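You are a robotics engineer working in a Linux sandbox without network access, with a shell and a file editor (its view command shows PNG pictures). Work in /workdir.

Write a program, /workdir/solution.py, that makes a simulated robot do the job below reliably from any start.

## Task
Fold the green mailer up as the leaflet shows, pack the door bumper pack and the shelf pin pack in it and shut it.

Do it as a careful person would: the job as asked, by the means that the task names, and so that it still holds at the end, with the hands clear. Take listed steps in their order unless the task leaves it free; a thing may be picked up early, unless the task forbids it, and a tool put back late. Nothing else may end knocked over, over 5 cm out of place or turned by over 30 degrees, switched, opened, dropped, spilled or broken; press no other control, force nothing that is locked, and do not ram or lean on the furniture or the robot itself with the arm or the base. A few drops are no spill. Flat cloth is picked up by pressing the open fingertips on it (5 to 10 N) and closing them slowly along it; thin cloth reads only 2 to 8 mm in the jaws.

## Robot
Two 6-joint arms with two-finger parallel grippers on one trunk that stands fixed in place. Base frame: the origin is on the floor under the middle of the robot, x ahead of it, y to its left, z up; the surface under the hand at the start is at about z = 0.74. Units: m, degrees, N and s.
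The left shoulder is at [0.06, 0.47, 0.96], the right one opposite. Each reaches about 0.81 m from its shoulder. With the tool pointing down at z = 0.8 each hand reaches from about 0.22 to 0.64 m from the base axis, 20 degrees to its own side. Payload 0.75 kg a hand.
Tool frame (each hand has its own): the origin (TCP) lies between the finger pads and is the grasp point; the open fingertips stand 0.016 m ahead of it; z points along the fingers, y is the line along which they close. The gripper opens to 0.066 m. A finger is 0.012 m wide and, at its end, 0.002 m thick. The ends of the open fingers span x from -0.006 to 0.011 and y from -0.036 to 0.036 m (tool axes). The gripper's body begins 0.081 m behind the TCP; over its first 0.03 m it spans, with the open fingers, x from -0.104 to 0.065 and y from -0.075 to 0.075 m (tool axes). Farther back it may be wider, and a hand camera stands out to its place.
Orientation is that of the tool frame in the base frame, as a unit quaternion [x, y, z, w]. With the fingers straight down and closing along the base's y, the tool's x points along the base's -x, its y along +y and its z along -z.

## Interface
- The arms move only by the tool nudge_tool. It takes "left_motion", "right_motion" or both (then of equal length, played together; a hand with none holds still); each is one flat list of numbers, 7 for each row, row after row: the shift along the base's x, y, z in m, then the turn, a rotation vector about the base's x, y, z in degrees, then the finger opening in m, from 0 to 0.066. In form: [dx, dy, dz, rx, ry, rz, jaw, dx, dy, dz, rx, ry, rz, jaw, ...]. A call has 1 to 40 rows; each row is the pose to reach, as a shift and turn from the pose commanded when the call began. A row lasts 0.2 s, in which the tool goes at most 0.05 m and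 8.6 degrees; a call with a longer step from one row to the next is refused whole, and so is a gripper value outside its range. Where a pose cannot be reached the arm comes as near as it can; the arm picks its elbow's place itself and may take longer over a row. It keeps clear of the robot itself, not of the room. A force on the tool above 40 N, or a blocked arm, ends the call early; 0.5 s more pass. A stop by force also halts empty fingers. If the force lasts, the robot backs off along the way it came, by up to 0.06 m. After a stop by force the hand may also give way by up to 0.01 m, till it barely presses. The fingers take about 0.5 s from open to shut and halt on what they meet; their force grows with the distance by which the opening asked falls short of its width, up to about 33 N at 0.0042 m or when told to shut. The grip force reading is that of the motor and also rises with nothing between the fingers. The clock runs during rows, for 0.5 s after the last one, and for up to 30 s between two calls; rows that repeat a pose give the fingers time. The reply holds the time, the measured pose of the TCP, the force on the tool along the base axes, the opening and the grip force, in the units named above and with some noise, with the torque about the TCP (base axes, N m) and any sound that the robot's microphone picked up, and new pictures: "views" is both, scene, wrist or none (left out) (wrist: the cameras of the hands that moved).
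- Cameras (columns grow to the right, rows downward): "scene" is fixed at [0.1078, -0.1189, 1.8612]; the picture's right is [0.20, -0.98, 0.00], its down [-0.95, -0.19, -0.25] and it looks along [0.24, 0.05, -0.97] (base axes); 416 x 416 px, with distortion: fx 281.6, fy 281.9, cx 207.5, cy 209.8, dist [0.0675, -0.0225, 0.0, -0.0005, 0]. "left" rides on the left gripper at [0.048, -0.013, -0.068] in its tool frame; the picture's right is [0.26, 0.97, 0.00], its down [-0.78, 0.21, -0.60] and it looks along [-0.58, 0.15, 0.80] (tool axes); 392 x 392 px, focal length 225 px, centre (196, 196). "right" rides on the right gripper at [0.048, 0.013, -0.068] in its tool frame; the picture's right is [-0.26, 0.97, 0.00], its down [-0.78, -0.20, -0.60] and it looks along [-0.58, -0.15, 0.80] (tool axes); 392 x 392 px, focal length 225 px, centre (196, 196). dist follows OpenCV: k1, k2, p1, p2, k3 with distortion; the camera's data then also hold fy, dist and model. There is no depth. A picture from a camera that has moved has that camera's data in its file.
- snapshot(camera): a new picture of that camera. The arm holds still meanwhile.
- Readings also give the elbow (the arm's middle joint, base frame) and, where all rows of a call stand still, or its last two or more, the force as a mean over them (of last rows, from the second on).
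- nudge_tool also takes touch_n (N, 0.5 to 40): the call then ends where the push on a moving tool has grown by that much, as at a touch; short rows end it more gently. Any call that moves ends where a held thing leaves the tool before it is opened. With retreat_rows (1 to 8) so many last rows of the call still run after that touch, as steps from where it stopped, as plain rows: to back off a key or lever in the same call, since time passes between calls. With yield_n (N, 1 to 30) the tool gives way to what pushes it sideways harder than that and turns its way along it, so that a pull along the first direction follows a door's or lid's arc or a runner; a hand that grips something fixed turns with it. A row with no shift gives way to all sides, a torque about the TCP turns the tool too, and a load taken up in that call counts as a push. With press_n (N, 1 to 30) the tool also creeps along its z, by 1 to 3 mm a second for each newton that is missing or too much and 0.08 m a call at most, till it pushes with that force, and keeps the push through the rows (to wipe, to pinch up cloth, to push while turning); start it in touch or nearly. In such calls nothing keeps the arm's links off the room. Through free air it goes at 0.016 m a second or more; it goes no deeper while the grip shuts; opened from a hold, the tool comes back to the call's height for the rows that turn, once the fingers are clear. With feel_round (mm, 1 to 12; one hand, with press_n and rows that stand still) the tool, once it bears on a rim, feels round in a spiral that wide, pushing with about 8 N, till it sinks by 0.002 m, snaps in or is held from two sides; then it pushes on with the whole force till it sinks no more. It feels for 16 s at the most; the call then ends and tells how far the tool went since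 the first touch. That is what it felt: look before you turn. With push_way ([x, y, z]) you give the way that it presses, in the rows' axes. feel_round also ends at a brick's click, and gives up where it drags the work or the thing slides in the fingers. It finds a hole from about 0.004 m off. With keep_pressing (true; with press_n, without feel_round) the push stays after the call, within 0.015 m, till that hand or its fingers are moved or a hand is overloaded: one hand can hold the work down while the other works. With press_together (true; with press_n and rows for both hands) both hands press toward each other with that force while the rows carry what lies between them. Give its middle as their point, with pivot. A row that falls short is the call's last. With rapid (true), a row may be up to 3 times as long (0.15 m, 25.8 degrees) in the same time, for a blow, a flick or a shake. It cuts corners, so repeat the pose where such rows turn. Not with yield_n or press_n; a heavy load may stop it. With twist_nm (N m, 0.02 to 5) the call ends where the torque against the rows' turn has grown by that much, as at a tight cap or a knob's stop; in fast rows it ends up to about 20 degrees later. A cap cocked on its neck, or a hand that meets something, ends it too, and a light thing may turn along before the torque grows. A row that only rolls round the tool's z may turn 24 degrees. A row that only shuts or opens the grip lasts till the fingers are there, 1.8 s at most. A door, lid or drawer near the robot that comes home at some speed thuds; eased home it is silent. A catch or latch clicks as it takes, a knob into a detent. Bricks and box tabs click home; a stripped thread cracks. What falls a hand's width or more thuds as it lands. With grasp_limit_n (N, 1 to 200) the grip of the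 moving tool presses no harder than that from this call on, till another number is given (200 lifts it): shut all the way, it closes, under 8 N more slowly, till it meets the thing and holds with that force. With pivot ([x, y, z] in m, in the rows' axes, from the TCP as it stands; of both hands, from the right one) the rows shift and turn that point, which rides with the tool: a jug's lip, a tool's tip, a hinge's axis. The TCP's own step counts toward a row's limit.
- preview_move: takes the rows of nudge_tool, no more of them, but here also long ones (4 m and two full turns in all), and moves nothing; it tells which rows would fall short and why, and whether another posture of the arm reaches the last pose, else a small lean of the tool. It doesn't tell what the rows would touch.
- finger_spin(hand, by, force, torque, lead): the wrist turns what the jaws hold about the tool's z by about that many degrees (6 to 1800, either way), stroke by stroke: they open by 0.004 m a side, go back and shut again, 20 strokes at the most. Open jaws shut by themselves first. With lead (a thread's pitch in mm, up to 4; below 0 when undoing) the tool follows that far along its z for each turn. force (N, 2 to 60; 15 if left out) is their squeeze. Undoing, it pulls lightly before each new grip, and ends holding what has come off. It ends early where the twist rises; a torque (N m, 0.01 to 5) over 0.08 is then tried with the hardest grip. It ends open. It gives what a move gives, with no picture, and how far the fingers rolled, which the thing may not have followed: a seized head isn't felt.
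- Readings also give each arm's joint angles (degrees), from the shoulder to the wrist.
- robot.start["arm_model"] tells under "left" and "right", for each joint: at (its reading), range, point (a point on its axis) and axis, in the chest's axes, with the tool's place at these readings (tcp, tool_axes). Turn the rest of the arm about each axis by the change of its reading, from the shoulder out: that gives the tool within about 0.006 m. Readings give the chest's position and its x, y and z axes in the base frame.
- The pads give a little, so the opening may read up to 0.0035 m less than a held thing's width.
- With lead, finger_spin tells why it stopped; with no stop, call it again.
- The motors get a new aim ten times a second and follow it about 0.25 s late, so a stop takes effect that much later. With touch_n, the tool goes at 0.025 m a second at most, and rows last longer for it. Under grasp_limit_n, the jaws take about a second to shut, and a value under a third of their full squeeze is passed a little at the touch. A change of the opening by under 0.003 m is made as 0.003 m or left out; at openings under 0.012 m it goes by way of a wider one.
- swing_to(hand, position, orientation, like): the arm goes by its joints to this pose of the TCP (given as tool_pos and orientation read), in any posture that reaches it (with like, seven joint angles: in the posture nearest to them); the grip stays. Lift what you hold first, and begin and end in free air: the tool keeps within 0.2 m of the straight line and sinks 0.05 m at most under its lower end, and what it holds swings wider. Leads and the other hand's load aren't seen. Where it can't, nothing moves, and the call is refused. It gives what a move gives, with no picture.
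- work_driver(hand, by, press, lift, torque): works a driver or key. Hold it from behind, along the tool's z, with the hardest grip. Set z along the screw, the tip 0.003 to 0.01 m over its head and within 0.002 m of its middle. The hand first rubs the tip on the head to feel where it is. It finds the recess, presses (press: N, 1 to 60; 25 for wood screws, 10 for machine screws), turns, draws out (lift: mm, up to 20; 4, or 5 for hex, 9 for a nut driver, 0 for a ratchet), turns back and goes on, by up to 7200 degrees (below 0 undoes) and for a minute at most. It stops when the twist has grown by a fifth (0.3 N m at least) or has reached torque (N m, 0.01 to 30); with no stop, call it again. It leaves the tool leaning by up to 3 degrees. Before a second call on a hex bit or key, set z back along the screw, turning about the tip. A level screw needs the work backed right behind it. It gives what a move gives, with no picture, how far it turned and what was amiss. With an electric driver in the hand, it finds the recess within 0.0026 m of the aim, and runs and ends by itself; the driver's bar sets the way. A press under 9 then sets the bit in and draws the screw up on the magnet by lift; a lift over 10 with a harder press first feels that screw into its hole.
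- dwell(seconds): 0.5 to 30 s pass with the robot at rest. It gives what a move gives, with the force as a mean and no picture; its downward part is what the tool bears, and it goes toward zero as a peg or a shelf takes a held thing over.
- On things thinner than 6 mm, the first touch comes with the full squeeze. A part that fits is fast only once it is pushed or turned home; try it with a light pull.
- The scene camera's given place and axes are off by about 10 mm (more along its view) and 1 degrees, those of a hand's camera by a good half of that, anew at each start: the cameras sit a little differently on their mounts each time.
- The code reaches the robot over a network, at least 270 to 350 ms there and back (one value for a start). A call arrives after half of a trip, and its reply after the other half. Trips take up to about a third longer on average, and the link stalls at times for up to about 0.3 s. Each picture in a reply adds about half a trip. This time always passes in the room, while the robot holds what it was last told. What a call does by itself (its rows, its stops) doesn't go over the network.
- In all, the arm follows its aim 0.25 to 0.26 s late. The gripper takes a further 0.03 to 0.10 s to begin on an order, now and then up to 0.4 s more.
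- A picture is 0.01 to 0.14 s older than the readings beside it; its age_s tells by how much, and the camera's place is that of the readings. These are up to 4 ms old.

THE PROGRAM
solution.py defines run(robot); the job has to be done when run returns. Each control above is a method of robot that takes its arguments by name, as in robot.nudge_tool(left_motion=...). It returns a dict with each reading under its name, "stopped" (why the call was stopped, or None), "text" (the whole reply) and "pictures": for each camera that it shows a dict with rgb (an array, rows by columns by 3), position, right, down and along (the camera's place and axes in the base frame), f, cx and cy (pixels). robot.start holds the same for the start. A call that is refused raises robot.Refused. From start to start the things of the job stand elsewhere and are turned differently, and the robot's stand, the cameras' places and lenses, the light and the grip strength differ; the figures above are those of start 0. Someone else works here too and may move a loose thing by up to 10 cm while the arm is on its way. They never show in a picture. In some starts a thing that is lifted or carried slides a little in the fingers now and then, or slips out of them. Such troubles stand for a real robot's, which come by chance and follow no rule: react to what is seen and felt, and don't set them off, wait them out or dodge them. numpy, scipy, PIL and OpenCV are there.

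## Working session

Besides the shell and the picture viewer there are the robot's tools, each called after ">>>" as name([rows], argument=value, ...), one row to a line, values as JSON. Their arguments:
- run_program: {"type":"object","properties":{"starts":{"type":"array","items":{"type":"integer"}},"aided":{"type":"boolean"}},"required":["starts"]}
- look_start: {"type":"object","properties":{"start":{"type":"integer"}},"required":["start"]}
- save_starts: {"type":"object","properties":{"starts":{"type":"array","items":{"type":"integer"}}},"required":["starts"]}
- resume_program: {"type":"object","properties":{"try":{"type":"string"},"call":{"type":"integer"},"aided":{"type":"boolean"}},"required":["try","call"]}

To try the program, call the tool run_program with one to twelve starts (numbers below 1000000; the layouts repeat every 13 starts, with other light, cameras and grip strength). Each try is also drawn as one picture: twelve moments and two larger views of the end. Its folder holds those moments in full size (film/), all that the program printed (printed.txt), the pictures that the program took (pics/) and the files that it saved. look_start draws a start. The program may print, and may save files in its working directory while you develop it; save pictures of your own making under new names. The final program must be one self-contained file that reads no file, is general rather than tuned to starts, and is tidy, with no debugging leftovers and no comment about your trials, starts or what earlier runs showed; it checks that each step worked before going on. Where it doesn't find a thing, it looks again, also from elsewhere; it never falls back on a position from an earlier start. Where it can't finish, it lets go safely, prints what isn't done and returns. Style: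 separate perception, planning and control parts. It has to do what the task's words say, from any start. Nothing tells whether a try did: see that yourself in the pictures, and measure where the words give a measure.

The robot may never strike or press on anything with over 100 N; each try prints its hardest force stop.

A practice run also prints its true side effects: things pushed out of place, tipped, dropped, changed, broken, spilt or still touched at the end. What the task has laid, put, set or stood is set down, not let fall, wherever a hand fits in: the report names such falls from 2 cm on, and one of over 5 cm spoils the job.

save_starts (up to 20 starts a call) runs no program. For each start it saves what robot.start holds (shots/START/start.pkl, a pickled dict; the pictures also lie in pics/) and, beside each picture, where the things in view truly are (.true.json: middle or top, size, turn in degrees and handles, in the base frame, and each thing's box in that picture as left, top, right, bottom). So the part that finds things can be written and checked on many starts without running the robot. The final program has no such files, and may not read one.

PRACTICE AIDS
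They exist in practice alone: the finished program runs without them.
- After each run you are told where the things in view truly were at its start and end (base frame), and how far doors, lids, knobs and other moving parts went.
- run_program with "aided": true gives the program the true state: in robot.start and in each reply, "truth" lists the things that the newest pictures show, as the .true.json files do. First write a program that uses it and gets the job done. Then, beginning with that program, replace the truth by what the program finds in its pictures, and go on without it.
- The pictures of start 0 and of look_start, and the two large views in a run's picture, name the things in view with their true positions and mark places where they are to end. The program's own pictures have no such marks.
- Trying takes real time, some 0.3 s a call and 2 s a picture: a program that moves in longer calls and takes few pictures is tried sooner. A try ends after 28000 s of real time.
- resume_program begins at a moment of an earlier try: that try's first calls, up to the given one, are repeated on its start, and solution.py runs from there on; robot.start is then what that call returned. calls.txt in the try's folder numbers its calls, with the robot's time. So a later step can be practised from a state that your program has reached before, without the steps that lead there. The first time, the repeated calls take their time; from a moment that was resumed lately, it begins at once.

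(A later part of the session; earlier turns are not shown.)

>>> run_program(starts=[39,40,41,42,43,44,45,51], aided=true)

```text
start 39: the program ran to its end; ended at 1517 s after 504 calls; force stops 0; side effects: none; picture: runs/060_start39/film.png
truly, at the start (base frame, m): green mailer middle [0.355, 0.028, 0.741], turned -66.0 degrees; door bumper pack middle [0.4, -0.295, 0.749], turned 178.0 degrees; green mailer inside top [0.359, 0.029, 0.743], turned -66.0 degrees; shelf pin pack middle [0.365, 0.353, 0.749], turned 111.0 degrees; green mailer right front ear middle [0.323, -0.128, 0.741], turned to -0.0 degrees (shut 90.0, open 0.0); green mailer right outer wall middle [0.411, -0.095, 0.741], turned to 0.0 degrees (shut 90.0, open 0.0); green mailer right wall top middle [0.426, -0.127, 0.741], turned to 0.0 degrees (shut 90.0, open 0.0); green mailer front wall middle [0.269, -0.012, 0.741], turned to 0.0 degrees (shut 90.0, open 0.0); green mailer left back ear middle [0.388, 0.184, 0.741], turned to 0.0 degrees (shut 90.0, open 0.0); green mailer right inner wall middle [0.44, -0.158, 0.741], turned to 0.0 degrees (shut 90.0, open 0.0); green mailer left outer wall middle [0.3, 0.151, 0.741], turned to 0.0 degrees (shut 90.0, open 0.0); green mailer left wall top middle [0.285, 0.182, 0.741], turned to 0.0 degrees (shut 90.0, open 0.0); green mailer left inner wall middle [0.271, 0.214, 0.741], turned to 0.0 degrees (shut 90.0, open 0.0); green mailer left lid wing middle [0.481, 0.212, 0.741], turned to 0.0 degrees (shut 90.0, open 0.0); green mailer right back ear middle [0.494, -0.051, 0.741], turned to 0.0 degrees (shut 90.0, open 0.0); green mailer back wall middle [0.442, 0.067, 0.741], turned to -0.0 degrees (shut 90.0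, open 0.0)
truly, at the end (base frame, m): green mailer right wall top middle [0.357, -0.103, 0.805], turned to 82.1 degrees (shut 90.0, open 0.0); green mailer left wall top middle [0.338, 0.096, 0.805], turned to 82.5 degrees (shut 90.0, open 0.0); green mailer right lid wing middle [0.356, -0.095, 0.779], turned to 90.7 degrees (shut 90.0, open 0.0); green mailer left lid wing middle [0.339, 0.087, 0.779], turned to 93.3 degrees (shut 90.0, open 0.0); green mailer left outer wall middle [0.338, 0.099, 0.773], turned to 89.6 degrees (shut 90.0, open 0.0); green mailer right outer wall middle [0.357, -0.107, 0.773], turned to 89.6 degrees (shut 90.0, open 0.0); green mailer right inner wall middle [0.357, -0.1, 0.774], turned to 97.1 degrees (shut 90.0, open 0.0); green mailer left inner wall middle [0.339, 0.092, 0.774], turned to 96.8 degrees (shut 90.0, open 0.0); green mailer lid middle [0.348, -0.004, 0.802], turned to 91.0 degrees (shut 90.0, open 0.0); green mailer front wall middle [0.283, -0.01, 0.773], turned to 89.2 degrees (shut 90.0, open 0.0); green mailer tuck flap middle [0.286, -0.009, 0.772], turned to 88.6 degrees (shut 90.0, open 0.0); green mailer back wall middle [0.411, 0.002, 0.773], turned to 91.1 degrees (shut 90.0, open 0.0); mailer leaflet middle [0.645, -0.444, 0.873], turned -96.0 degrees
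truly, parts that move: green mailer right front ear turns from 90 (shut) to 0 (open) degrees: -0 at the start, -42.1 to 156.6 on the way, 89.6 at the end; green mailer right outer wall turns from 90 (shut) to 0 (open) degrees: 0 at the start, -0.1 to 90.4 on the way, 89.6 at the end; green mailer right wall top turns from 90 (shut) to 0 (open) degrees: 0 at the start, -0.4 to 98.4 on the way, 82.1 at the end; green mailer front wall turns from 90 (shut) to 0 (open) degrees: 0 at the start, 0 to 150.3 on the way, 89.2 at the end; green mailer left back ear turns from 90 (shut) to 0 (open) degrees: 0 at the start, -46.5 to 151.9 on the way, 89.6 at the end; green mailer right inner wall turns from 90 (shut) to 0 (open) degrees: 0 at the start, 0 to 116.9 on the way, 97.1 at the end; green mailer left outer wall turns from 90 (shut) to 0 (open) degrees: 0 at the start, 0 to 91 on the way, 89.6 at the end; green mailer left wall top turns from 90 (shut) to 0 (open) degrees: 0 at the start, 0 to 98.4 on the way, 82.5 at the end

start 40: the program ran to its end; ended at 1558 s after 488 calls; force stops 0; side effects: none; picture: runs/060_start40/film.png
truly, at the start (base frame, m): green mailer middle [0.271, 0.039, 0.741], turned -101.0 degrees; door bumper pack middle [0.37, -0.211, 0.749], turned 131.0 degrees; green mailer inside top [0.275, 0.039, 0.743], turned -101.0 degrees; shelf pin pack middle [0.575, 0.235, 0.749], turned -8.0 degrees; green mailer right lid wing middle [0.436, -0.11, 0.741], turned to 0.0 degrees (shut 90.0, open 0.0); green mailer right back ear middle [0.339, -0.105, 0.741], turned to 0.0 degrees (shut 90.0, open 0.0); green mailer lid middle [0.457, 0.003, 0.741], turned to -0.0 degrees (shut 90.0, open 0.0); green mailer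 left inner wall middle [0.309, 0.24, 0.741], turned to 0.0 degrees (shut 90.0, open 0.0); green mailer left wall top middle [0.303, 0.206, 0.741], turned to 0.0 degrees (shut 90.0, open 0.0); green mailer back wall middle [0.365, 0.021, 0.741], turned to -0.0 degrees (shut 90.0, open 0.0); green mailer left back ear middle [0.388, 0.148, 0.741], turned to 0.0 degrees (shut 90.0, open 0.0); green mailer left outer wall middle [0.296, 0.172, 0.741], turned to 0.0 degrees (shut 90.0, open 0.0); green mailer right outer wall middle [0.245, -0.093, 0.741], turned to 0.0 degrees (shut 90.0, open 0.0); green mailer right wall top middle [0.239, -0.128, 0.741], turned to 0.0 degrees (shut 90.0, open 0.0); green mailer right inner wall middle [0.232, -0.161, 0.741], turned to 0.0 degrees (shut 90.0, open 0.0); green mailer tuck flap middle [0.545, -0.014, 0.741], turned to -0.0 degrees (shut 90.0, open 0.0)
truly, at the end (base frame, m): green mailer middle [0.356, -0.01, 0.741], turned -86.0 degrees; green mailer right wall top middle [0.363, -0.11, 0.805], turned to 83.4 degrees (shut 90.0, open 0.0); green mailer left wall top middle [0.349, 0.09, 0.805], turned to 83.0 degrees (shut 90.0, open 0.0); green mailer right lid wing middle [0.36, -0.101, 0.784], turned to 92.0 degrees (shut 90.0, open 0.0); green mailer left lid wing middle [0.348, 0.081, 0.784], turned to 92.7 degrees (shut 90.0, open 0.0); green mailer right outer wall middle [0.363, -0.113, 0.773], turned to 89.6 degrees (shut 90.0, open 0.0); green mailer left outer wall middle [0.349, 0.094, 0.773], turned to 89.6 degrees (shut 90.0, open 0.0); green mailer right inner wall middle [0.362, -0.106, 0.774], turned to 95.9 degrees (shut 90.0, open 0.0); green mailer left inner wall middle [0.35, 0.086, 0.774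], turned to 96.3 degrees (shut 90.0, open 0.0); green mailer lid middle [0.356, -0.01, 0.807], turned to 86.4 degrees (shut 90.0, open 0.0); green mailer tuck flap middle [0.295, -0.014, 0.782], turned to 93.1 degrees (shut 90.0, open 0.0); green mailer front wall middle [0.292, -0.014, 0.773], turned to 89.3 degrees (shut 90.0, open 0.0); green mailer back wall middle [0.419, -0.006, 0.773], turned to 91.2 degrees (shut 90.0, open 0.0); mailer leaflet middle [0.643, -0.346, 0.873], turned -79.0 degrees
truly, parts that move: green mailer right lid wing turns from 90 (shut) to 0 (open) degrees: 0 at the start, 0 to 155.1 on the way, 92 at the end; green mailer right back ear turns from 90 (shut) to 0 (open) degrees: 0 at the start, -55.7 to 151.1 on the way, 89.6 at the end; green mailer lid turns from 90 (shut) to 0 (open) degrees: -0 at the start, -68.1 to 86.4 on the way, 86.4 at the end; green mailer left inner wall turns from 90 (shut) to 0 (open) degrees: 0 at the start, 0 to 116.5 on the way, 96.3 at the end; green mailer left wall top turns from 90 (shut) to 0 (open) degrees: 0 at the start, -0.6 to 98.1 on the way, 83 at the end; green mailer back wall turns from 90 (shut) to 0 (open) degrees: -0 at the start, -0.1 to 101.1 on the way, 91.2 at the end; green mailer left back ear turns from 90 (shut) to 0 (open) degrees: 0 at the start, -55.7 to 154.9 on the way, 89.6 at the end; green mailer left outer wall turns from 90 (shut) to 0 (open) degrees: 0 at the start, 0 to 90.8 on the way, 89.6 at the end

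start 41: the program ran to its end; ended at 1404 s after 453 calls; force stops 1, the hardest at 40 N; side effects: none; picture: runs/060_start41/film.png
truly, at the start (base frame, m): green mailer middle [0.391, 0.169, 0.741], turned -59.0 degrees; door bumper pack middle [0.458, -0.232, 0.749], turned -157.0 degrees; green mailer inside top [0.394, 0.171, 0.743], turned -59.0 degrees; shelf pin pack middle [0.522, 0.496, 0.749], turned 164.0 degrees; green mailer right front ear middle [0.378, 0.01, 0.741], turned to -0.0 degrees (shut 90.0, open 0.0); green mailer front wall middle [0.31, 0.119, 0.741], turned to 0.0 degrees (shut 90.0, open 0.0); green mailer left back ear middle [0.404, 0.328, 0.741], turned to 0.0 degrees (shut 90.0, open 0.0); green mailer left lid wing middle [0.493, 0.367, 0.741], turned to 0.0 degrees (shut 90.0, open 0.0); green mailer right outer wall middle [0.461, 0.054, 0.741], turned to 0.0 degrees (shut 90.0, open 0.0); green mailer left inner wall middle [0.284, 0.343, 0.741], turned to 0.0 degrees (shut 90.0, open 0.0); green mailer right wall top middle [0.48, 0.024, 0.741], turned to 0.0 degrees (shut 90.0, open 0.0); green mailer left wall top middle [0.302, 0.314, 0.741], turned to 0.0 degrees (shut 90.0, open 0.0); green mailer left outer wall middle [0.32, 0.284, 0.741], turned to 0.0 degrees (shut 90.0, open 0.0); green mailer right inner wall middle [0.497, -0.005, 0.741], turned to 0.0 degrees (shut 90.0, open 0.0); green mailer left front ear middle [0.243, 0.23, 0.741], turned to -0.0 degrees (shut 90.0, open 0.0); green mailer lid middle [0.553, 0.268, 0.741], turned to -0.0 degrees (shut 90.0, open 0.0)
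truly, at the end (base frame, m): green mailer right wall top middle [0.368, -0.107, 0.805], turned to 80.0 degrees (shut 90.0, open 0.0); green mailer left wall top middle [0.352, 0.093, 0.805], turned to 81.9 degrees (shut 90.0, open 0.0); green mailer left lid wing middle [0.351, 0.084, 0.783], turned to 92.9 degrees (shut 90.0, open 0.0); green mailer right lid wing middle [0.365, -0.098, 0.783], turned to 92.0 degrees (shut 90.0, open 0.0); green mailer left outer wall middle [0.352, 0.097, 0.773], turned to 89.6 degrees (shut 90.0, open 0.0); green mailer left inner wall middle [0.352, 0.089, 0.774], turned to 97.4 degrees (shut 90.0, open 0.0); green mailer right outer wall middle [0.368, -0.11, 0.773], turned to 89.6 degrees (shut 90.0, open 0.0); green mailer right inner wall middle [0.367, -0.103, 0.775], turned to 99.3 degrees (shut 90.0, open 0.0); green mailer lid middle [0.36, -0.007, 0.806], turned to 87.0 degrees (shut 90.0, open 0.0); green mailer tuck flap middle [0.299, -0.011, 0.78], turned to 92.5 degrees (shut 90.0, open 0.0); green mailer front wall middle [0.296, -0.012, 0.773], turned to 89.2 degrees (shut 90.0, open 0.0); green mailer back wall middle [0.423, -0.002, 0.773], turned to 91.2 degrees (shut 90.0, open 0.0); mailer leaflet middle [0.683, -0.272, 0.873], turned -94.0 degrees
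truly, parts that move: green mailer right front ear turns from 90 (shut) to 0 (open) degrees: -0 at the start, -21.9 to 157.1 on the way, 89.6 at the end; green mailer front wall turns from 90 (shut) to 0 (open) degrees: 0 at the start, 0 to 144.3 on the way, 89.2 at the end; green mailer left back ear turns from 90 (shut) to 0 (open) degrees: 0 at the start, -34.6 to 150.8 on the way, 89.6 at the end; green mailer left lid wing turns from 90 (shut) to 0 (open) degrees: 0 at the start, -10.5 to 157.2 on the way, 92.9 at the end; green mailer right outer wall turns from 90 (shut) to 0 (open) degrees: 0 at the start, -0.3 to 90.4 on the way, 89.6 at the end; green mailer left inner wall turns from 90 (shut) to 0 (open) degrees: 0 at the start, 0 to 111.6 on the way, 97.4 at the end; green mailer right wall top turns from 90 (shut) to 0 (open) degrees: 0 at the start, -0.3 to 81.3 on the way, 80 at the end; green mailer left wall top turns from 90 (shut) to 0 (open) degrees: 0 at the start, -0.4 to 99.1 on the way, 81.9 at the end

start 42: the program ran to its end; ended at 1513 s after 487 calls; force stops 0; side effects: none; picture: runs/060_start42/film.png
truly, at the start (base frame, m): green mailer middle [0.32, -0.081, 0.741], turned -81.0 degrees; door bumper pack middle [0.381, -0.388, 0.749], turned 30.0 degrees; green mailer inside top [0.324, -0.081, 0.743], turned -81.0 degrees; shelf pin pack middle [0.485, 0.217, 0.749], turned -20.0 degrees; green mailer left outer wall middle [0.298, 0.052, 0.741], turned to 0.0 degrees (shut 90.0, open 0.0); green mailer left back ear middle [0.392, 0.061, 0.741], turned to 0.0 degrees (shut 90.0, open 0.0); green mailer left wall top middle [0.293, 0.086, 0.741], turned to 0.0 degrees (shut 90.0, open 0.0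); green mailer left inner wall middle [0.287, 0.12, 0.741], turned to 0.0 degrees (shut 90.0, open 0.0); green mailer back wall middle [0.414, -0.066, 0.741], turned to -0.0 degrees (shut 90.0, open 0.0); green mailer left front ear middle [0.206, 0.031, 0.741], turned to -0.0 degrees (shut 90.0, open 0.0); green mailer left lid wing middle [0.49, 0.063, 0.741], turned to 0.0 degrees (shut 90.0, open 0.0); green mailer front wall middle [0.226, -0.096, 0.741], turned to 0.0 degrees (shut 90.0, open 0.0); green mailer lid middle [0.507, -0.051, 0.741], turned to -0.0 degrees (shut 90.0, open 0.0); green mailer right wall top middle [0.347, -0.249, 0.741], turned to 0.0 degrees (shut 90.0, open 0.0); green mailer right inner wall middle [0.353, -0.283, 0.741], turned to 0.0 degrees (shut 90.0, open 0.0); green mailer right outer wall middle [0.341, -0.214, 0.741], turned to 0.0 degrees (shut 90.0, open 0.0)
truly, at the end (base frame, m): green mailer right wall top middle [0.343, -0.102, 0.805], turned to 82.6 degrees (shut 90.0, open 0.0); green mailer left wall top middle [0.318, 0.097, 0.805], turned to 80.8 degrees (shut 90.0, open 0.0); green mailer left lid wing middle [0.319, 0.088, 0.779], turned to 93.2 degrees (shut 90.0, open 0.0); green mailer right lid wing middle [0.341, -0.092, 0.779], turned to 93.6 degrees (shut 90.0, open 0.0); green mailer left outer wall middle [0.318, 0.1, 0.773], turned to 89.6 degrees (shut 90.0, open 0.0); green mailer left inner wall middle [0.319, 0.093, 0.775], turned to 98.4 degrees (shut 90.0, open 0.0); green mailer right outer wall middle [0.343, -0.105, 0.773], turned to 89.6 degrees (shut 90.0, open 0.0); green mailer right inner wall middle [0.342, -0.098, 0.774], turned to 96.7 degrees (shut 90.0, open 0.0); green mailer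 lid middle [0.331, -0.002, 0.802], turned to 90.9 degrees (shut 90.0, open 0.0); green mailer front wall middle [0.267, -0.01, 0.773], turned to 89.2 degrees (shut 90.0, open 0.0); green mailer tuck flap middle [0.27, -0.01, 0.772], turned to 88.7 degrees (shut 90.0, open 0.0); green mailer back wall middle [0.393, 0.005, 0.773], turned to 91.2 degrees (shut 90.0, open 0.0)
truly, parts that move: green mailer left outer wall turns from 90 (shut) to 0 (open) degrees: 0 at the start, 0 to 91.9 on the way, 89.6 at the end; green mailer left back ear turns from 90 (shut) to 0 (open) degrees: 0 at the start, -47.7 to 152.2 on the way, 89.6 at the end; green mailer left wall top turns from 90 (shut) to 0 (open) degrees: 0 at the start, 0 to 98.4 on the way, 80.8 at the end; green mailer left inner wall turns from 90 (shut) to 0 (open) degrees: 0 at the start, 0 to 111.6 on the way, 98.4 at the end; green mailer back wall turns from 90 (shut) to 0 (open) degrees: -0 at the start, -0 to 102.9 on the way, 91.2 at the end; green mailer left front ear turns from 90 (shut) to 0 (open) degrees: -0 at the start, -37.2 to 151.8 on the way, 89.6 at the end; green mailer left lid wing turns from 90 (shut) to 0 (open) degrees: 0 at the start, -11.3 to 157.6 on the way, 93.2 at the end; green mailer front wall turns from 90 (shut) to 0 (open) degrees: 0 at the start, 0 to 149 on the way, 89.2 at the end

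start 43: the program ran to its end; ended at 1486 s after 480 calls; force stops 0; side effects: none; picture: runs/060_start43/film.png
truly, at the start (base frame, m): green mailer middle [0.334, 0.038, 0.741], turned -94.0 degrees; door bumper pack middle [0.454, -0.21, 0.749], turned 110.0 degrees; green mailer inside top [0.338, 0.038, 0.743], turned -94.0 degrees; shelf pin pack middle [0.48, 0.357, 0.749], turned -172.0 degrees; green mailer left wall top middle [0.347, 0.207, 0.741], turned to 0.0 degrees (shut 90.0, open 0.0); green mailer left inner wall middle [0.349, 0.241, 0.741], turned to 0.0 degrees (shut 90.0, open 0.0); green mailer left outer wall middle [0.344, 0.173, 0.741], turned to 0.0 degrees (shut 90.0, open 0.0); green mailer left back ear middle [0.437, 0.159, 0.741], turned to 0.0 degrees (shut 90.0, open 0.0); green mailer left front ear middle [0.25, 0.173, 0.741], turned to -0.0 degrees (shut 90.0, open 0.0); green mailer left lid wing middle [0.533, 0.139, 0.741], turned to 0.0 degrees (shut 90.0, open 0.0); green mailer back wall middle [0.429, 0.031, 0.741], turned to -0.0 degrees (shut 90.0, open 0.0); green mailer front wall middle [0.239, 0.045, 0.741], turned to 0.0 degrees (shut 90.0, open 0.0); green mailer right outer wall middle [0.323, -0.097, 0.741], turned to 0.0 degrees (shut 90.0, open 0.0); green mailer right front ear middle [0.23, -0.083, 0.741], turned to -0.0 degrees (shut 90.0, open 0.0); green mailer right wall top middle [0.321, -0.131, 0.741], turned to 0.0 degrees (shut 90.0, open 0.0); green mailer right inner wall middle [0.318, -0.166, 0.741], turned to 0.0 degrees (shut 90.0, open 0.0)
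truly, at the end (base frame, m): green mailer middle [0.354, -0.001, 0.741], turned -84.0 degrees; green mailer left wall top middle [0.344, 0.098, 0.805], turned to 80.9 degrees (shut 90.0, open 0.0); green mailer right wall top middle [0.364, -0.101, 0.805], turned to 82.6 degrees (shut 90.0, open 0.0); green mailer left lid wing middle [0.343, 0.09, 0.783], turned to 90.9 degrees (shut 90.0, open 0.0); green mailer right lid wing middle [0.361, -0.092, 0.783], turned to 93.0 degrees (shut 90.0, open 0.0); green mailer left outer wall middle [0.344, 0.102, 0.773], turned to 89.6 degrees (shut 90.0, open 0.0); green mailer left inner wall middle [0.345, 0.094, 0.775], turned to 98.4 degrees (shut 90.0, open 0.0); green mailer right outer wall middle [0.364, -0.104, 0.773], turned to 89.6 degrees (shut 90.0, open 0.0); green mailer right inner wall middle [0.364, -0.097, 0.774], turned to 96.7 degrees (shut 90.0, open 0.0); green mailer lid middle [0.354, -0.001, 0.807], turned to 86.6 degrees (shut 90.0, open 0.0); green mailer tuck flap middle [0.293, -0.007, 0.781], turned to 92.9 degrees (shut 90.0, open 0.0); green mailer front wall middle [0.29, -0.008, 0.773], turned to 89.3 degrees (shut 90.0, open 0.0); green mailer back wall middle [0.417, 0.005, 0.773], turned to 91.2 degrees (shut 90.0, open 0.0); mailer leaflet middle [0.674, -0.296, 0.873], turned -100.0 degrees
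truly, parts that move: green mailer left wall top turns from 90 (shut) to 0 (open) degrees: 0 at the start, -0.5 to 98.7 on the way, 80.9 at the end; green mailer left inner wall turns from 90 (shut) to 0 (open) degrees: 0 at the start, 0 to 110.7 on the way, 98.4 at the end; green mailer left outer wall turns from 90 (shut) to 0 (open) degrees: 0 at the start, 0 to 90.4 on the way, 89.6 at the end; green mailer left back ear turns from 90 (shut) to 0 (open) degrees: 0 at the start, -33.4 to 152.2 on the way, 89.6 at the end; green mailer left front ear turns from 90 (shut) to 0 (open) degrees: -0 at the start, -42.6 to 152 on the way, 89.6 at the end; green mailer left lid wing turns from 90 (shut) to 0 (open) degrees: 0 at the start, -11.8 to 155.9 on the way, 90.9 at the end; green mailer back wall turns from 90 (shut) to 0 (open) degrees: -0 at the start, -0 to 100.9 on the way, 91.2 at the end; green mailer front wall turns from 90 (shut) to 0 (open) degrees: 0 at the start, 0 to 150.4 on the way, 89.3 at the end

start 44: the program ran to its end; ended at 1675 s after 549 calls; force stops 0; side effects: none; picture: runs/060_start44/film.png
truly, at the start (base frame, m): green mailer middle [0.369, 0.166, 0.741], turned -81.0 degrees; door bumper pack middle [0.478, -0.191, 0.749], turned 8.0 degrees; green mailer inside top [0.373, 0.167, 0.743], turned -81.0 degrees; shelf pin pack middle [0.604, 0.399, 0.749], turned -91.0 degrees; green mailer left outer wall middle [0.347, 0.3, 0.741], turned to 0.0 degrees (shut 90.0, open 0.0); green mailer right front ear middle [0.296, 0.025, 0.741], turned to -0.0 degrees (shut 90.0, open 0.0); green mailer left wall top middle [0.342, 0.334, 0.741], turned to 0.0 degrees (shut 90.0, open 0.0); green mailer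 left front ear middle [0.255, 0.279, 0.741], turned to -0.0 degrees (shut 90.0, open 0.0); green mailer left inner wall middle [0.337, 0.368, 0.741], turned to 0.0 degrees (shut 90.0, open 0.0); green mailer left back ear middle [0.442, 0.308, 0.741], turned to 0.0 degrees (shut 90.0, open 0.0); green mailer right inner wall middle [0.401, -0.035, 0.741], turned to 0.0 degrees (shut 90.0, open 0.0); green mailer right wall top middle [0.396, -0.001, 0.741], turned to 0.0 degrees (shut 90.0, open 0.0); green mailer right outer wall middle [0.39, 0.033, 0.741], turned to 0.0 degrees (shut 90.0, open 0.0); green mailer front wall middle [0.275, 0.151, 0.741], turned to 0.0 degrees (shut 90.0, open 0.0); green mailer back wall middle [0.463, 0.182, 0.741], turned to -0.0 degrees (shut 90.0, open 0.0); green mailer left lid wing middle [0.539, 0.311, 0.741], turned to 0.0 degrees (shut 90.0, open 0.0)
truly, at the end (base frame, m): green mailer right wall top middle [0.366, -0.106, 0.805], turned to 74.8 degrees (shut 90.0, open 0.0); green mailer left wall top middle [0.356, 0.094, 0.805], turned to 81.0 degrees (shut 90.0, open 0.0); green mailer right lid wing middle [0.364, -0.098, 0.782], turned to 91.3 degrees (shut 90.0, open 0.0); green mailer left lid wing middle [0.355, 0.084, 0.782], turned to 93.0 degrees (shut 90.0, open 0.0); green mailer right inner wall middle [0.366, -0.102, 0.775], turned to 104.3 degrees (shut 90.0, open 0.0); green mailer right outer wall middle [0.366, -0.109, 0.773], turned to 89.8 degrees (shut 90.0, open 0.0); green mailer left outer wall middle [0.355, 0.097, 0.773], turned to 89.6 degrees (shut 90.0, open 0.0); green mailer left inner wall middle [0.356, 0.09, 0.775], turned to 98.3 degrees (shut 90.0, open 0.0); green mailer lid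 middle [0.361, -0.006, 0.806], turned to 87.6 degrees (shut 90.0, open 0.0); green mailer tuck flap middle [0.3, -0.009, 0.779], turned to 92.0 degrees (shut 90.0, open 0.0); green mailer front wall middle [0.297, -0.01, 0.773], turned to 89.3 degrees (shut 90.0, open 0.0); green mailer back wall middle [0.424, -0.003, 0.773], turned to 91.2 degrees (shut 90.0, open 0.0); mailer leaflet middle [0.704, -0.326, 0.873], turned -95.0 degrees
truly, parts that move: green mailer left outer wall turns from 90 (shut) to 0 (open) degrees: 0 at the start, 0 to 90.7 on the way, 89.6 at the end; green mailer right front ear turns from 90 (shut) to 0 (open) degrees: -0 at the start, -61.1 to 159 on the way, 89.6 at the end; green mailer left wall top turns from 90 (shut) to 0 (open) degrees: 0 at the start, -0.1 to 97.9 on the way, 81 at the end; green mailer left front ear turns from 90 (shut) to 0 (open) degrees: -0 at the start, -61.1 to 158.4 on the way, 89.6 at the end; green mailer left inner wall turns from 90 (shut) to 0 (open) degrees: 0 at the start, 0 to 111 on the way, 98.3 at the end; green mailer left back ear turns from 90 (shut) to 0 (open) degrees: 0 at the start, -31.7 to 149.7 on the way, 89.6 at the end; green mailer right inner wall turns from 90 (shut) to 0 (open) degrees: 0 at the start, 0 to 116.4 on the way, 104.3 at the end; green mailer right wall top turns from 90 (shut) to 0 (open) degrees: 0 at the start, -0.3 to 79.1 on the way, 74.8 at the end

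start 45: the program ran to its end; ended at 1430 s after 455 calls; force stops 0; side effects: none; picture: runs/060_start45/film.png
truly, at the start (base frame, m): green mailer middle [0.291, -0.011, 0.741], turned -106.0 degrees; door bumper pack middle [0.417, -0.334, 0.749], turned 32.0 degrees; green mailer inside top [0.295, -0.012, 0.743], turned -106.0 degrees; shelf pin pack middle [0.58, 0.253, 0.749], turned -43.0 degrees; green mailer right back ear middle [0.348, -0.16, 0.741], turned to 0.0 degrees (shut 90.0, open 0.0); green mailer right outer wall middle [0.255, -0.141, 0.741], turned to 0.0 degrees (shut 90.0, open 0.0); green mailer right wall top middle [0.246, -0.175, 0.741], turned to 0.0 degrees (shut 90.0, open 0.0); green mailer right inner wall middle [0.237, -0.208, 0.741], turned to 0.0 degrees (shut 90.0, open 0.0); green mailer right lid wing middle [0.444, -0.174, 0.741], turned to 0.0 degrees (shut 90.0, open 0.0); green mailer back wall middle [0.383, -0.037, 0.741], turned to -0.0 degrees (shut 90.0, open 0.0); green mailer lid middle [0.474, -0.062, 0.741], turned to -0.0 degrees (shut 90.0, open 0.0); green mailer front wall middle [0.199, 0.014, 0.741], turned to 0.0 degrees (shut 90.0, open 0.0); green mailer tuck flap middle [0.561, -0.086, 0.741], turned to -0.0 degrees (shut 90.0, open 0.0); green mailer left back ear middle [0.417, 0.088, 0.741], turned to 0.0 degrees (shut 90.0, open 0.0); green mailer left outer wall middle [0.327, 0.119, 0.741], turned to 0.0 degrees (shut 90.0, open 0.0); green mailer left lid wing middle [0.506, 0.049, 0.741], turned to 0.0 degrees (shut 90.0, open 0.0)
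truly, at the end (base frame, m): green mailer right wall top middle [0.346, -0.099, 0.805], turned to 81.9 degrees (shut 90.0, open 0.0); green mailer left wall top middle [0.326, 0.1, 0.805], turned to 80.3 degrees (shut 90.0, open 0.0); green mailer right lid wing middle [0.345, -0.091, 0.779], turned to 91.3 degrees (shut 90.0, open 0.0); green mailer left lid wing middle [0.327, 0.092, 0.779], turned to 90.9 degrees (shut 90.0, open 0.0); green mailer left outer wall middle [0.326, 0.103, 0.773], turned to 89.6 degrees (shut 90.0, open 0.0); green mailer right outer wall middle [0.347, -0.103, 0.773], turned to 89.6 degrees (shut 90.0, open 0.0); green mailer left inner wall middle [0.327, 0.096, 0.775], turned to 99.0 degrees (shut 90.0, open 0.0); green mailer right inner wall middle [0.346, -0.096, 0.774], turned to 97.4 degrees (shut 90.0, open 0.0); green mailer lid middle [0.337, 0.0, 0.802], turned to 90.9 degrees (shut 90.0, open 0.0); green mailer front wall middle [0.272, -0.006, 0.773], turned to 89.2 degrees (shut 90.0, open 0.0); green mailer tuck flap middle [0.275, -0.006, 0.772], turned to 88.7 degrees (shut 90.0, open 0.0); green mailer back wall middle [0.399, 0.007, 0.773], turned to 91.2 degrees (shut 90.0, open 0.0); mailer leaflet middle [0.625, -0.415, 0.873], turned -93.0 degrees
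truly, parts that move: green mailer right back ear turns from 90 (shut) to 0 (open) degrees: 0 at the start, -41.6 to 153.3 on the way, 89.6 at the end; green mailer right outer wall turns from 90 (shut) to 0 (open) degrees: 0 at the start, -1.8 to 92 on the way, 89.6 at the end; green mailer right wall top turns from 90 (shut) to 0 (open) degrees: 0 at the start, -0.3 to 96.1 on the way, 81.9 at the end; green mailer right inner wall turns from 90 (shut) to 0 (open) degrees: 0 at the start, 0 to 111.6 on the way, 97.4 at the end; green mailer right lid wing turns from 90 (shut) to 0 (open) degrees: 0 at the start, 0 to 155.6 on the way, 91.3 at the end; green mailer back wall turns from 90 (shut) to 0 (open) degrees: -0 at the start, -0 to 102.5 on the way, 91.2 at the end; green mailer lid turns from 90 (shut) to 0 (open) degrees: -0 at the start, -60.9 to 90.9 on the way, 90.9 at the end; green mailer front wall turns from 90 (shut) to 0 (open) degrees: 0 at the start, 0 to 153.3 on the way, 89.2 at the end

start 51: the program ran to its end; ended at 1368 s after 449 calls; force stops 0; side effects: none; picture: runs/060_start51/film.png
truly, at the start (base frame, m): green mailer middle [0.407, -0.004, 0.741], turned -32.0 degrees; door bumper pack middle [0.409, -0.289, 0.749], turned 160.0 degrees; green mailer inside top [0.409, 0.0, 0.743], turned -32.0 degrees; shelf pin pack middle [0.523, 0.384, 0.749], turned -52.0 degrees; green mailer left back ear middle [0.348, 0.144, 0.741], turned to 0.0 degrees (shut 90.0, open 0.0); green mailer left outer wall middle [0.293, 0.067, 0.741], turned to 0.0 degrees (shut 90.0, open 0.0); green mailer left wall top middle [0.263, 0.086, 0.741], turned to 0.0 degrees (shut 90.0, open 0.0); green mailer left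 inner wall middle [0.234, 0.104, 0.741], turned to 0.0 degrees (shut 90.0, open 0.0); green mailer front wall middle [0.357, -0.085, 0.741], turned to 0.0 degrees (shut 90.0, open 0.0); green mailer left front ear middle [0.248, -0.016, 0.741], turned to -0.0 degrees (shut 90.0, open 0.0); green mailer left lid wing middle [0.41, 0.219, 0.741], turned to 0.0 degrees (shut 90.0, open 0.0); green mailer back wall middle [0.458, 0.078, 0.741], turned to -0.0 degrees (shut 90.0, open 0.0); green mailer lid middle [0.507, 0.157, 0.741], turned to 0.0 degrees (shut 90.0, open 0.0); green mailer right front ear middle [0.467, -0.152, 0.741], turned to -0.0 degrees (shut 90.0, open 0.0); green mailer tuck flap middle [0.555, 0.234, 0.741], turned to -0.0 degrees (shut 90.0, open 0.0); green mailer right outer wall middle [0.522, -0.075, 0.741], turned to 0.0 degrees (shut 90.0, open 0.0)
truly, at the end (base frame, m): green mailer middle [0.361, 0.093, 0.741], turned -90.0 degrees; door bumper pack middle [0.362, -0.373, 0.749], turned -180.0 degrees; green mailer inside top [0.365, 0.093, 0.743], turned -90.0 degrees; shelf pin pack middle [0.341, 0.451, 0.749], turned 1.0 degrees; green mailer right lid wing middle [0.476, -0.023, 0.851], turned to 0.1 degrees (shut 90.0, open 0.0); green mailer left inner wall middle [0.361, 0.262, 0.817], turned to 10.7 degrees (shut 90.0, open 0.0); green mailer right inner wall middle [0.361, -0.021, 0.81], turned to 72.2 degrees (shut 90.0, open 0.0); green mailer right wall top middle [0.361, -0.049, 0.795], turned to 33.4 degrees (shut 90.0, open 0.0); green mailer left wall top middle [0.361, 0.243, 0.788], turned to 1.6 degrees (shut 90.0, open 0.0); green mailer left front ear middle [0.325, 0.194, 0.772], turned to 88.2 degrees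 (shut 90.0, open 0.0); green mailer tuck flap middle [0.536, 0.093, 0.918], turned to -1.1 degrees (shut 90.0, open 0.0); green mailer right back ear middle [0.401, -0.008, 0.776], turned to 88.8 degrees (shut 90.0, open 0.0); green mailer left lid wing middle [0.474, 0.208, 0.853], turned to 7.4 degrees (shut 90.0, open 0.0); green mailer right outer wall middle [0.361, -0.03, 0.767], turned to 52.3 degrees (shut 90.0, open 0.0); green mailer lid middle [0.476, 0.093, 0.85], turned to -33.1 degrees (shut 90.0, open 0.0); green mailer right front ear middle [0.325, -0.008, 0.772], turned to 89.0 degrees (shut 90.0, open 0.0)
truly, parts that move: green mailer left back ear turns from 90 (shut) to 0 (open) degrees: 0 at the start, -27.8 to 149.2 on the way, 87 at the end; green mailer left outer wall turns from 90 (shut) to 0 (open) degrees: 0 at the start, 0 to 90.8 on the way, 44.8 at the end; green mailer left wall top turns from 90 (shut) to 0 (open) degrees: 0 at the start, 0 to 8.4 on the way, 1.6 at the end; green mailer left inner wall turns from 90 (shut) to 0 (open) degrees: 0 at the start, 0 to 18.3 on the way, 10.7 at the end; green mailer front wall turns from 90 (shut) to 0 (open) degrees: 0 at the start, 0 to 150.2 on the way, 89.7 at the end; green mailer left front ear turns from 90 (shut) to 0 (open) degrees: -0 at the start, -41.8 to 152.2 on the way, 88.2 at the end; green mailer left lid wing turns from 90 (shut) to 0 (open) degrees: 0 at the start, -2.2 to 44.3 on the way, 7.4 at the end; green mailer back wall turns from 90 (shut) to 0 (open) degrees: -0 at the start, -0 to 103.4 on the way, 91.3 at the end
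```

```bash
cd /workdir; for s in 39 40 41 42 43 44 45; do python3 dev/o.py 060_start$s 12 12 w=170 n=12; done; python3 dev/o.py 060 10 10 g='S2' w=80 | grep -o '^#.*\|[lr]w=[0-9]*' | tr '\n' ' '
```

```text
# 060_start39
== 12 c478
490 lid @352 -11 -84.7 lid=6 tuck=80 lt=82.5 lw=93 rt=82.1 rw=91 | miss [-1.9 2.7 -4.1] F [2.3 1.5 1.6] op 65.9
492 lid @355 -9 -84.8 front=90 back=91 lid=73 tuck=123 | miss [-1.4 -3.2 -6.6] F [-0.3 0.2 3.4] op 35.7
496 lid @344 -7 -84.7 lid=91 tuck=89 | miss [-3.6 2.5 -3 ] F [-4.3 -2 12.1] op 65.7
500 S2 @343 -7 -84.4 front=90 back=89 lid=101 tuck=81 lw=93 rw=91 | mf0.14 e-1.4 0.4 0.2 back-2 lid+10 tuck-8
504 S2 @343 -6 -84.5 | mf0.13 e-1.3 0.4 0.1 back-2 lid+10 tuck-8
== end call 504 t 1516
# 060_start40
== 12 c461
473 lid @353 -10 -84.7 lid=5 tuck=82 lt=83.0 lw=93 rt=83.4 rw=92 | miss [-1.2 1.5 -5 ] F [1.6 2.3 2.1] op 66.0
476 lid @356 -9 -86.2 front=90 back=91 lid=67 tuck=124 | miss [ 1 -1.8 4.5] F [ 0.1 -0.7 3.5] op 34.0
480 lid @355 -6 -85.9 lid=86 tuck=93 | miss [-0.7 2.2 3.9] F [1.4 2.1 3.7] op 64.3
484 S2 @353 -6 -85.9 front=90 back=89 lid=91 tuck=89 lw=93 rt=81.0 rw=92 | mf0.22 e-1.6 0.5 -0.0 back-2 lid+5 tuck-4
488 S2 @353 -6 -85.8 | mf0.20 e-1.8 0.6 0.0 back-2 lid+7
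== end call 488 t 1557
# 060_start41
== 12 c425
437 lid @351 -7 -84.2 lid=6 tuck=78 lt=81.9 lw=93 rt=80.0 rw=92 | miss [-2.3 2.2 -4.2] F [-0.6 1.1 2.1] op 66.1
441 lid @361 -8 -85.8 front=90 lid=69 tuck=109 | miss [ 2.9 -1.1 2.9] F [0.3 0.3 1.7] op 35.0
445 lid @358 -6 -85.1 lid=87 tuck=93 | miss [-1.3 -0.1 2.5] F [ 0.5 -0.2 2.5] op 64.8
449 S2 @357 -6 -85.0 front=90 back=89 lid=102 tuck=84 lw=93 rw=91 | mf0.25 e-1.6 0.5 0.5 back-2 lid+15 tuck-8
453 S2 @357 -6 -84.9 | mf0.24 e-1.7 0.5 0.5 back-2 lid+15 tuck-8
== end call 453 t 1403
# 060_start42
== 12 c461
473 lid @351 -8 -85.1 lid=6 tuck=78 lt=80.8 lw=93 rt=82.6 rw=94 | miss [-2.5 2.2 -3.4] F [0.1 0.1 2.5] op 65.9
475 lid @354 -5 -86.7 front=90 back=91 lid=74 tuck=119 | miss [-1.8 -3.9 -5.7] F [ 0.8 -0.7 3.5] op 35.9
479 lid @336 -3 -83.4 lid=91 tuck=89 | miss [-3.2 0.8 -1.8] F [-2.2 -0.7 11.2] op 65.9
483 S2 @334 -2 -83.3 front=90 back=89 lid=92 tuck=105 lw=93 rw=94 | mf0.12 e-1.9 0.8 0.1 back-2 tuck+16
487 S2 @334 -3 -83.2 | mf0.12 e-1.7 0.7 0.2 back-2 tuck+16
== end call 487 t 1512
# 060_start43
== 12 c453
465 lid @352 -8 -84.5 lid=5 tuck=78 lt=80.9 lw=91 rt=82.6 rw=93 | miss [-1.8 2.9 -2.7] F [0.8 1.4 1.9] op 65.9
468 lid @358 -9 -85.6 front=90 back=91 lid=68 tuck=120 | miss [2.2 0.2 3.6] F [-0.6 -0.3 3.1] op 35.6
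472 lid @357 -6 -84.8 lid=86 tuck=93 | miss [0.4 1.8 4.9] F [1.9 0.6 4.5] op 65.1
476 S2 @356 -6 -85.0 front=90 back=89 lid=93 tuck=94 lw=90 rw=93 | mf0.23 e-0.9 0.5 -0.1 back-2 lid+7
480 S2 @355 -6 -84.9 tuck=105 | mf0.22 e-1.0 0.2 0.0 back-2 lid+5 tuck+12
== end call 480 t 1484
# 060_start44
== 12 c520
532 lid @349 -8 -85.1 lid=7 tuck=78 lt=81.0 lw=93 rt=74.8 rw=91 | miss [-1 2.9 -4 ] F [1.1 1.7 1.5] op 66.1
537 lid @363 -7 -88.1 front=90 lid=71 tuck=103 | miss [0.6 1.2 2.7] F [0.4 0.4 3.3] op 33.9
541 lid @359 -6 -86.7 lid=88 tuck=92 | miss [-0.8 1.7 2.7] F [2 1.3 4.3] op 64.7
545 S2 @359 -6 -86.8 front=90 back=89 lid=94 tuck=91 lw=93 rw=91 | mf0.19 e-0.6 0.1 0.4 back-2 lid+7 rfe+4
549 S2 @358 -6 -86.9 | mf0.19 e-0.8 -0.0 0.3 back-2 lid+9 rfe+4
== end call 549 t 1674
# 060_start45
== 12 c429
441 lid @351 -9 -85.2 lid=6 tuck=78 lt=80.3 lw=91 rt=81.9 rw=91 | miss [-2 1.7 -2.8] F [0.3 1.1 2.5] op 65.9
443 lid @352 -7 -85.8 front=90 back=91 lid=73 tuck=127 | miss [-2.3 -3 -6.3] F [ 0.1 -0.9 2.6] op 35.5
447 lid @341 -4 -84.6 lid=91 tuck=89 | miss [-3.5 1.7 -2.2] F [-0.7 0.1 11.5] op 65.9
451 S2 @339 -3 -84.6 front=90 back=89 lid=97 tuck=88 lw=91 rt=81.0 rw=91 | mf0.17 e-1.2 1.1 -0.1 back-2 lid+6
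455 S2 @340 -4 -84.7 | mf0.17 e-1.0 0.7 -0.1 back-2 lid+7
== end call 455 t 1429
# 060_start39 lw=93 rw=91 # 060_start40 lw=92 rw=92 # 060_start41 lw=92 rw=91 # 060_start42 lw=93 rw=94 # 060_start43 lw=90 rw=93 # 060_start44 lw=93 rw=91 # 060_start45 lw=91 rw=91 # 060_start51 
```

```bash
cd /workdir && for s in 51 44 41; do python3 dev/o.py 060_start$s 7 8 w=190 n=60; done
```

```text
# 060_start51
== 7 c260
275 S2 @361 81 -90.6 front=90 back=81 lid=-33 lfe=88 lbe=88 lo=47 lt=6 li=7 lw=10 rfe=91 rbe=89 ro=47 rt=9 ri=9 | mf0.02 e0.4 0.4 -0.2
286 over @360 80 -90.4 front=90 back=83 lfe=88 lbe=88 lo=47 lt=2 rfe=92 rbe=92 ro=90.2 rt=74.1 ri=81.2 | miss [1.4 2.5 2.8] F [ 6.3 -3.1 4.5] op 30.8
294 shut @358 83 -90.7 back=91 lbe=92 li=11 lw=7 rfe=90 rbe=90 rt=63.2 ri=116.6 | miss [-0.2 0 -0.3] F [-5.8 3.9 -2.5] op 8.4
297 rock -5 @357 82 -90.9 lbe=89 rt=68.9 ri=111.2 | miss [ 1.1 -2.3 -7.2] F [-6.7 4 21.2] op 9.0
299 rock 5 @357 81 -90.8 | miss [ 2.2 -3.8 -10.2] F [-6.1 4.1 24.8] op 8.7
304 S2 @404 60 -89.3 front=72 back=124 lid=-56 lfe=99 lo=71.4 lt=-6 li=-6 lw=17 rfe=79 rbe=77 ro=80.7 rt=20 ri=17 | mf0.41 e36.0 -27.3 9.0 front-13 back+52 lid-23 lfe+11 lo+25 lw+9 rfe-11 rb
304 S2 @404 56 -88.4 back=121 lid=-49 lbe=92 li=-3 rfe=76 rbe=80 | mf0.40 e36.2 -31.0 9.8 front-13 back+49 lid-16 lfe+8 lbe+4 lo+24 lw+8 rfe-14 rbe-7 ro+32
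307 S2 @409 57 -89.6 front=69 back=127 lid=-61 lo=67.0 lt=-3 lw=14 rfe=84 ri=23 | mf0.39 e40.5 -30.3 8.7 front-16 back+55 lid-28 lfe+8 lo+21 lw+7 rfe-5 rbe-6 ro+30
307 S2 @409 53 -87.6 back=124 lid=-52 lbe=87 lo=69.9 lt=-6 li=-6 rfe=92 | mf0.38 e40.5 -33.9 10.6 front-17 back+51 lid-19 lfe+8 lo+24 lw+6 rbe-5 ro+33
310 S2 @405 66 -90.6 back=23 lid=-49 lbe=93 lo=72.4 lt=-2 lw=3 rfe=89 rbe=88 ro=72.7 | mf0.24 e36.9 -21.3 7.7 front-15 back-50 lid-16 lfe+11 lbe+6 lo+26 lw-5 ro+23
310 S2 @407 60 -89.4 back=54 lid=-81 lfe=96 lbe=90 li=-3 rbe=93 ro=76.1 | mf0.24 e39.1 -27.2 8.9 front-15 back-19 lid-48 lfe+8 lo+25 lw-9 rbe+5 ro+26
313 S2 @399 73 -96.9 front=76 back=93 lid=-110 lfe=99 lo=81.5 lt=-11 li=-11 lw=-3 ro=64.7 rt=43 ri=67.6 | mf0.23 e30.6 -14.3 1.3 front-9 back+21 lid-77 lfe+10 lbe+4 lo+35 lw-10 rbe+7 ro+15
313 S2 @399 73 -96.9 | mf0.23 e30.6 -14.3 1.3 front-9 back+21 lid-77 lfe+10 lbe+4 lo+35 lw-10 rbe+7 ro+15
Backing off, as the card is not between the fingers
328 S2 @412 78 -105.7 front=88 back=75 lid=-62 lfe=91 lo=48 lt=4 li=6 lw=15 ro=49 | mf0.12 e0.7 1.5 0.2 back+6 lid-30 lw+7 rbe+6
338 S2 @360 80 -90.5 back=70 lid=-33 lw=12 rbe=89 | mf0.02 e0.1 0.6 0.0 lw+4
347 S2 @360 80 -90.3 back=81 lfe=88 rt=40 | mf0.02 e0.7 0.5 -0.1
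357 over @360 80 -90.1 rfe=119 rbe=123 rt=22 ri=93.0 | miss [-9.1 1.9 31.6] F [ 21.8 -13 30 ] op 46.8
365 shut @360 84 -90.0 rfe=90 rbe=90 rt=60 ri=119.6 | miss [-1.9 -0.6 -0.4] F [-6.1 3.3 -0.4] op 8.1
368 rock -5 @360 83 -90.0 rt=63.9 ri=116.0 | miss [-1.4 -1.9 -8.1] F [-11.4 6.6 21.7] op 8.7
370 rock 5 @359 82 -90.0 lo=45 rt=65.5 ri=114.4 | miss [ 1.1 -4.1 -9.1] F [-3.6 2.6 23.1] op 8.7
375 S2 @361 84 -90.5 lo=45 ro=53 rt=50 ri=54 | mf0.02 e1.2 3.5 -0.5 back-10 lw+4
384 S2 @361 84 -90.4 lbe=87 | mf0.02 e0.1 0.4 0.0
394 over @361 83 -90.4 back=87 rfe=115 rbe=110 rt=14 ri=104.2 | miss [-8.6 2 29.6] F [ 19.6 -12.1 27.5] op 45.9
402 shut @360 87 -90.5 back=91 rfe=90 rbe=90 rt=59 ri=120.3 | miss [-1.5 -0.3 -1 ] F [-6.5 4 -1.7] op 8.1
405 rock -5 @359 86 -90.5 rt=63.1 ri=116.7 | miss [-0.4 -2.1 -7.7] F [-7.9 4.3 23.6] op 8.7
407 rock 5 @358 85 -90.3 rt=64.7 ri=115.1 | miss [ 1 -4.2 -9.9] F [-2.4 1.4 19.7] op 8.7
412 S2 @361 88 -90.6 | mf0.02 e1.0 4.2 -1.8 back-10
421 S2 @361 88 -90.5 rbe=86 ri=57 | mf0.02 e-0.2 0.2 0.0
431 over @360 88 -90.4 back=86 rfe=113 rbe=107 rt=11 ri=108.8 | miss [-8.8 2.1 28.9] F [ 16.8 -10.1 25.9] op 45.1
439 shut @359 90 -90.6 back=91 rfe=90 rbe=90 rt=59 ri=120.6 | miss [-0.2 0.3 -1.7] F [-6.7 2.8 -1.5] op 8.1
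442 rock -5 @358 89 -90.7 rt=62.9 ri=116.9 | miss [ 0.7 -1.3 -8.1] F [-8.3 5.4 23.9] op 8.7
444 rock 5 @358 89 -90.7 | miss [ 2 -2.4 -7.7] F [-0.3 0.2 23.2] op 8.7
449 S2 @359 92 -90.4 rfe=86 ri=54 | mf0.02 e0.5 3.2 -0.0 back-10
1839, in run < 1249, in <lambda> < 1592, in side < 1265, in achieve <run_path>.Trouble: it did not work in 4 tries
# 060_start44
== 7 c245
260 S2 @367 80 -91.4 front=92 back=82 lid=-33 lfe=87 lbe=87 lo=47 lt=8 li=8 lw=10 rfe=93 rbe=90 ro=47 rt=7 ri=6 | mf0.05 e0.3 -0.5 0.1
271 over @366 80 -91.4 front=91 back=83 lfe=88 lbe=88 lo=48 lt=2 rfe=93 rbe=90 ro=89.2 rt=77.6 ri=79.0 | miss [0.9 1.5 3.5] F [ 6.4 -2.5 4.3] op 30.2
279 shut @364 81 -92.0 back=91 li=14 lw=7 rfe=90 rt=63.4 ri=116.4 | miss [ 0 -1.6 -0.5] F [-7.2 2.8 -2.4] op 8.4
282 rock -5 @364 81 -92.0 rt=70.1 ri=110.0 | miss [-0.1 -1.8 -4.1] F [-4.7 3.1 27.4] op 9.0
284 rock 5 @364 81 -92.0 rt=73.0 ri=107.1 | miss [ 0.8 -2.4 -6.5] F [-3.5 3.6 23 ] op 9.0
286 rock -5 @364 81 -92.0 rt=78.1 ri=102.2 | miss [ 0 -2.6 -4.5] F [-4.7 3.2 24.7] op 9.0
sound 287  click, click
291 S2 @364 80 -91.8 back=90 rt=81.0 ri=99.0 | mf0.05 e0.5 -0.4 0.1 rfe+4
301 over @363 80 -92.0 ri=100.2 | miss [-0.9 0.2 -0.6] F [ 4.2 -2.2 1.1] op 29.9
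309 shut @363 82 -91.8 lbe=91 ri=102.4 | miss [-0.7 0.1 0.6] F [-5.1 2.6 -1.1] op 8.4
312 rock -5 @363 82 -91.8 | miss [-0.9 0.1 -2 ] F [-3.9 1.9 26.4] op 9.0
314 rock 5 @363 82 -91.8 | miss [-0.3 -0.4 -2.8] F [-2.4 2.1 26.1] op 9.0
316 rock -5 @363 82 -91.8 | miss [-1.1 -0.4 -2.7] F [-4 2.7 29.1] op 9.0
318 rock 5 @363 82 -91.8 | miss [-0.3 -0.5 -2.4] F [-0.6 1.1 27.3] op 9.0
323 S2 @364 82 -91.8 | mf0.05 e0.4 -0.4 0.2 lw+4 rfe+4
333 over @363 82 -92.0 lbe=88 | miss [-0.1 0.6 1 ] F [0.6 0.1 1 ] op 29.9
341 shut @363 84 -91.7 lbe=91 rt=75.2 ri=105.1 | miss [0 0.2 0.2] F [-5.4 2.2 -3 ] op 8.4
344 rock -5 @363 84 -91.7 | miss [-0.7 -0.1 -2.9] F [-3.9 1.9 27.8] op 9.0
346 rock 5 @363 84 -91.7 | miss [ 0.1 -0.5 -4.9] F [-2.2 0.5 23.9] op 9.0
351 S2 @363 82 -91.7 | mf0.05 e0.7 0.1 0.1 rfe+4
361 over @362 82 -91.8 lbe=88 | miss [-0 0.3 1.6] F [-0.8 0.8 1.7] op 29.9
369 shut @362 85 -91.8 lbe=92 lo=46 | miss [-1.1 -0.8 0 ] F [-5.1 2.8 -1.6] op 8.4
372 rock -5 @362 85 -91.8 | miss [-1.2 -1 -2 ] F [-2.7 1.1 30.4] op 9.0
374 rock 5 @362 85 -91.8 | miss [-0.8 -1.2 -3.1] F [-3.9 1.2 30 ] op 9.0
376 rock -5 @362 85 -91.8 | miss [-1.4 -1 -1.8] F [-5.5 3.6 29.5] op 9.0
378 rock 5 @362 85 -91.8 | miss [-0.6 -1.2 -2.4] F [-0.6 1.3 27.7] op 8.7
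383 S2 @363 85 -91.5 | mf0.05 e0.4 -0.4 0.2 rfe+4
The right inner wall is down, but only 0 of its 2 tabs clicked.
== 8 c383
395 over @362 85 -91.8 lfe=90 lbe=90 lo=89.0 lt=97.9 li=56 | miss [-0.2 2.7 3.2] F [-3.1 -1.9 4.2] op 31.9
404 shut @361 82 -91.2 lt=69.1 li=111.0 | miss [2.2 1.2 1.8] F [ 4.3 2.7 -0.9] op 8.4
sound 406  click, click
407 rock -5 @361 82 -91.4 lt=80.1 li=100.2 | miss [ 2.2 1.2 -1.4] F [ 4.7 4.6 26.6] op 9.0
412 S2 @360 84 -91.5 lid=-30 | mf0.05 e0.8 -0.3 0.1 back-2 rfe+4
# 060_start41
== 7 c241
256 S2 @360 83 -90.0 front=86 back=82 lid=-36 lfe=87 lbe=88 lo=46 lt=9 li=9 lw=5 rfe=92 rbe=88 ro=42 rt=12 ri=12 | mf0.04 e0.4 0.1 -0.0 lw-4
267 over @359 83 -90.0 front=86 back=84 lfe=88 lbe=89 lo=48 rfe=92 rbe=93 ro=90.4 rt=79.9 ri=76.3 | miss [0.9 3.2 2.5] F [ 6.3 -2.7 3.7] op 30.4
275 shut @357 86 -90.3 back=91 li=15 lw=8 rfe=90 rbe=90 rt=63.1 ri=116.6 | miss [-1 0.4 -0.3] F [-4.4 4.7 -1.2] op 8.0
278 rock -5 @357 86 -90.3 rt=80.0 ri=100.4 | miss [-1 0.4 -2.6] F [-3.5 2.5 29.6] op 8.8
sound 279  click, click stops so far: 1,
280 rock 5 @357 86 -90.3 | miss [-0.5 0.4 -1.3] F [ 1.8 -0.3 26 ] op 8.8
285 S2 @357 86 -90.4 back=91 | mf0.05 e0.1 0.5 -0.2 front+2
== 8 c285
297 over @357 87 -90.6 front=88 lfe=90 lo=90.4 lt=98.9 li=55 | miss [-2.8 3.3 3.9] F [-3.8 -2.2 5.1] op 29.0
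306 shut @354 83 -90.6 lt=68.4 li=111.6 | miss [ 1.6 -0.1 1.3] F [ 2.5 1.6 -2.5] op 8.0
309 rock -5 @354 83 -90.6 lt=78.0 li=102.3 | miss [ 1.9 -0.8 -1.3] F [ 7.8 6.3 21.5] op 9.1
sound 310  click, click stops so far: 1,
311 rock 5 @354 83 -90.6 lt=82.1 li=98.4 | miss [ 1.5 -0.9 -1 ] F [ 2.9 3.3 23.4] op 8.8
316 S2 @353 81 -90.2 front=90 lid=-33 lw=9 | mf0.05 e-0.8 -1.3 0.1 front+2 back-2
```

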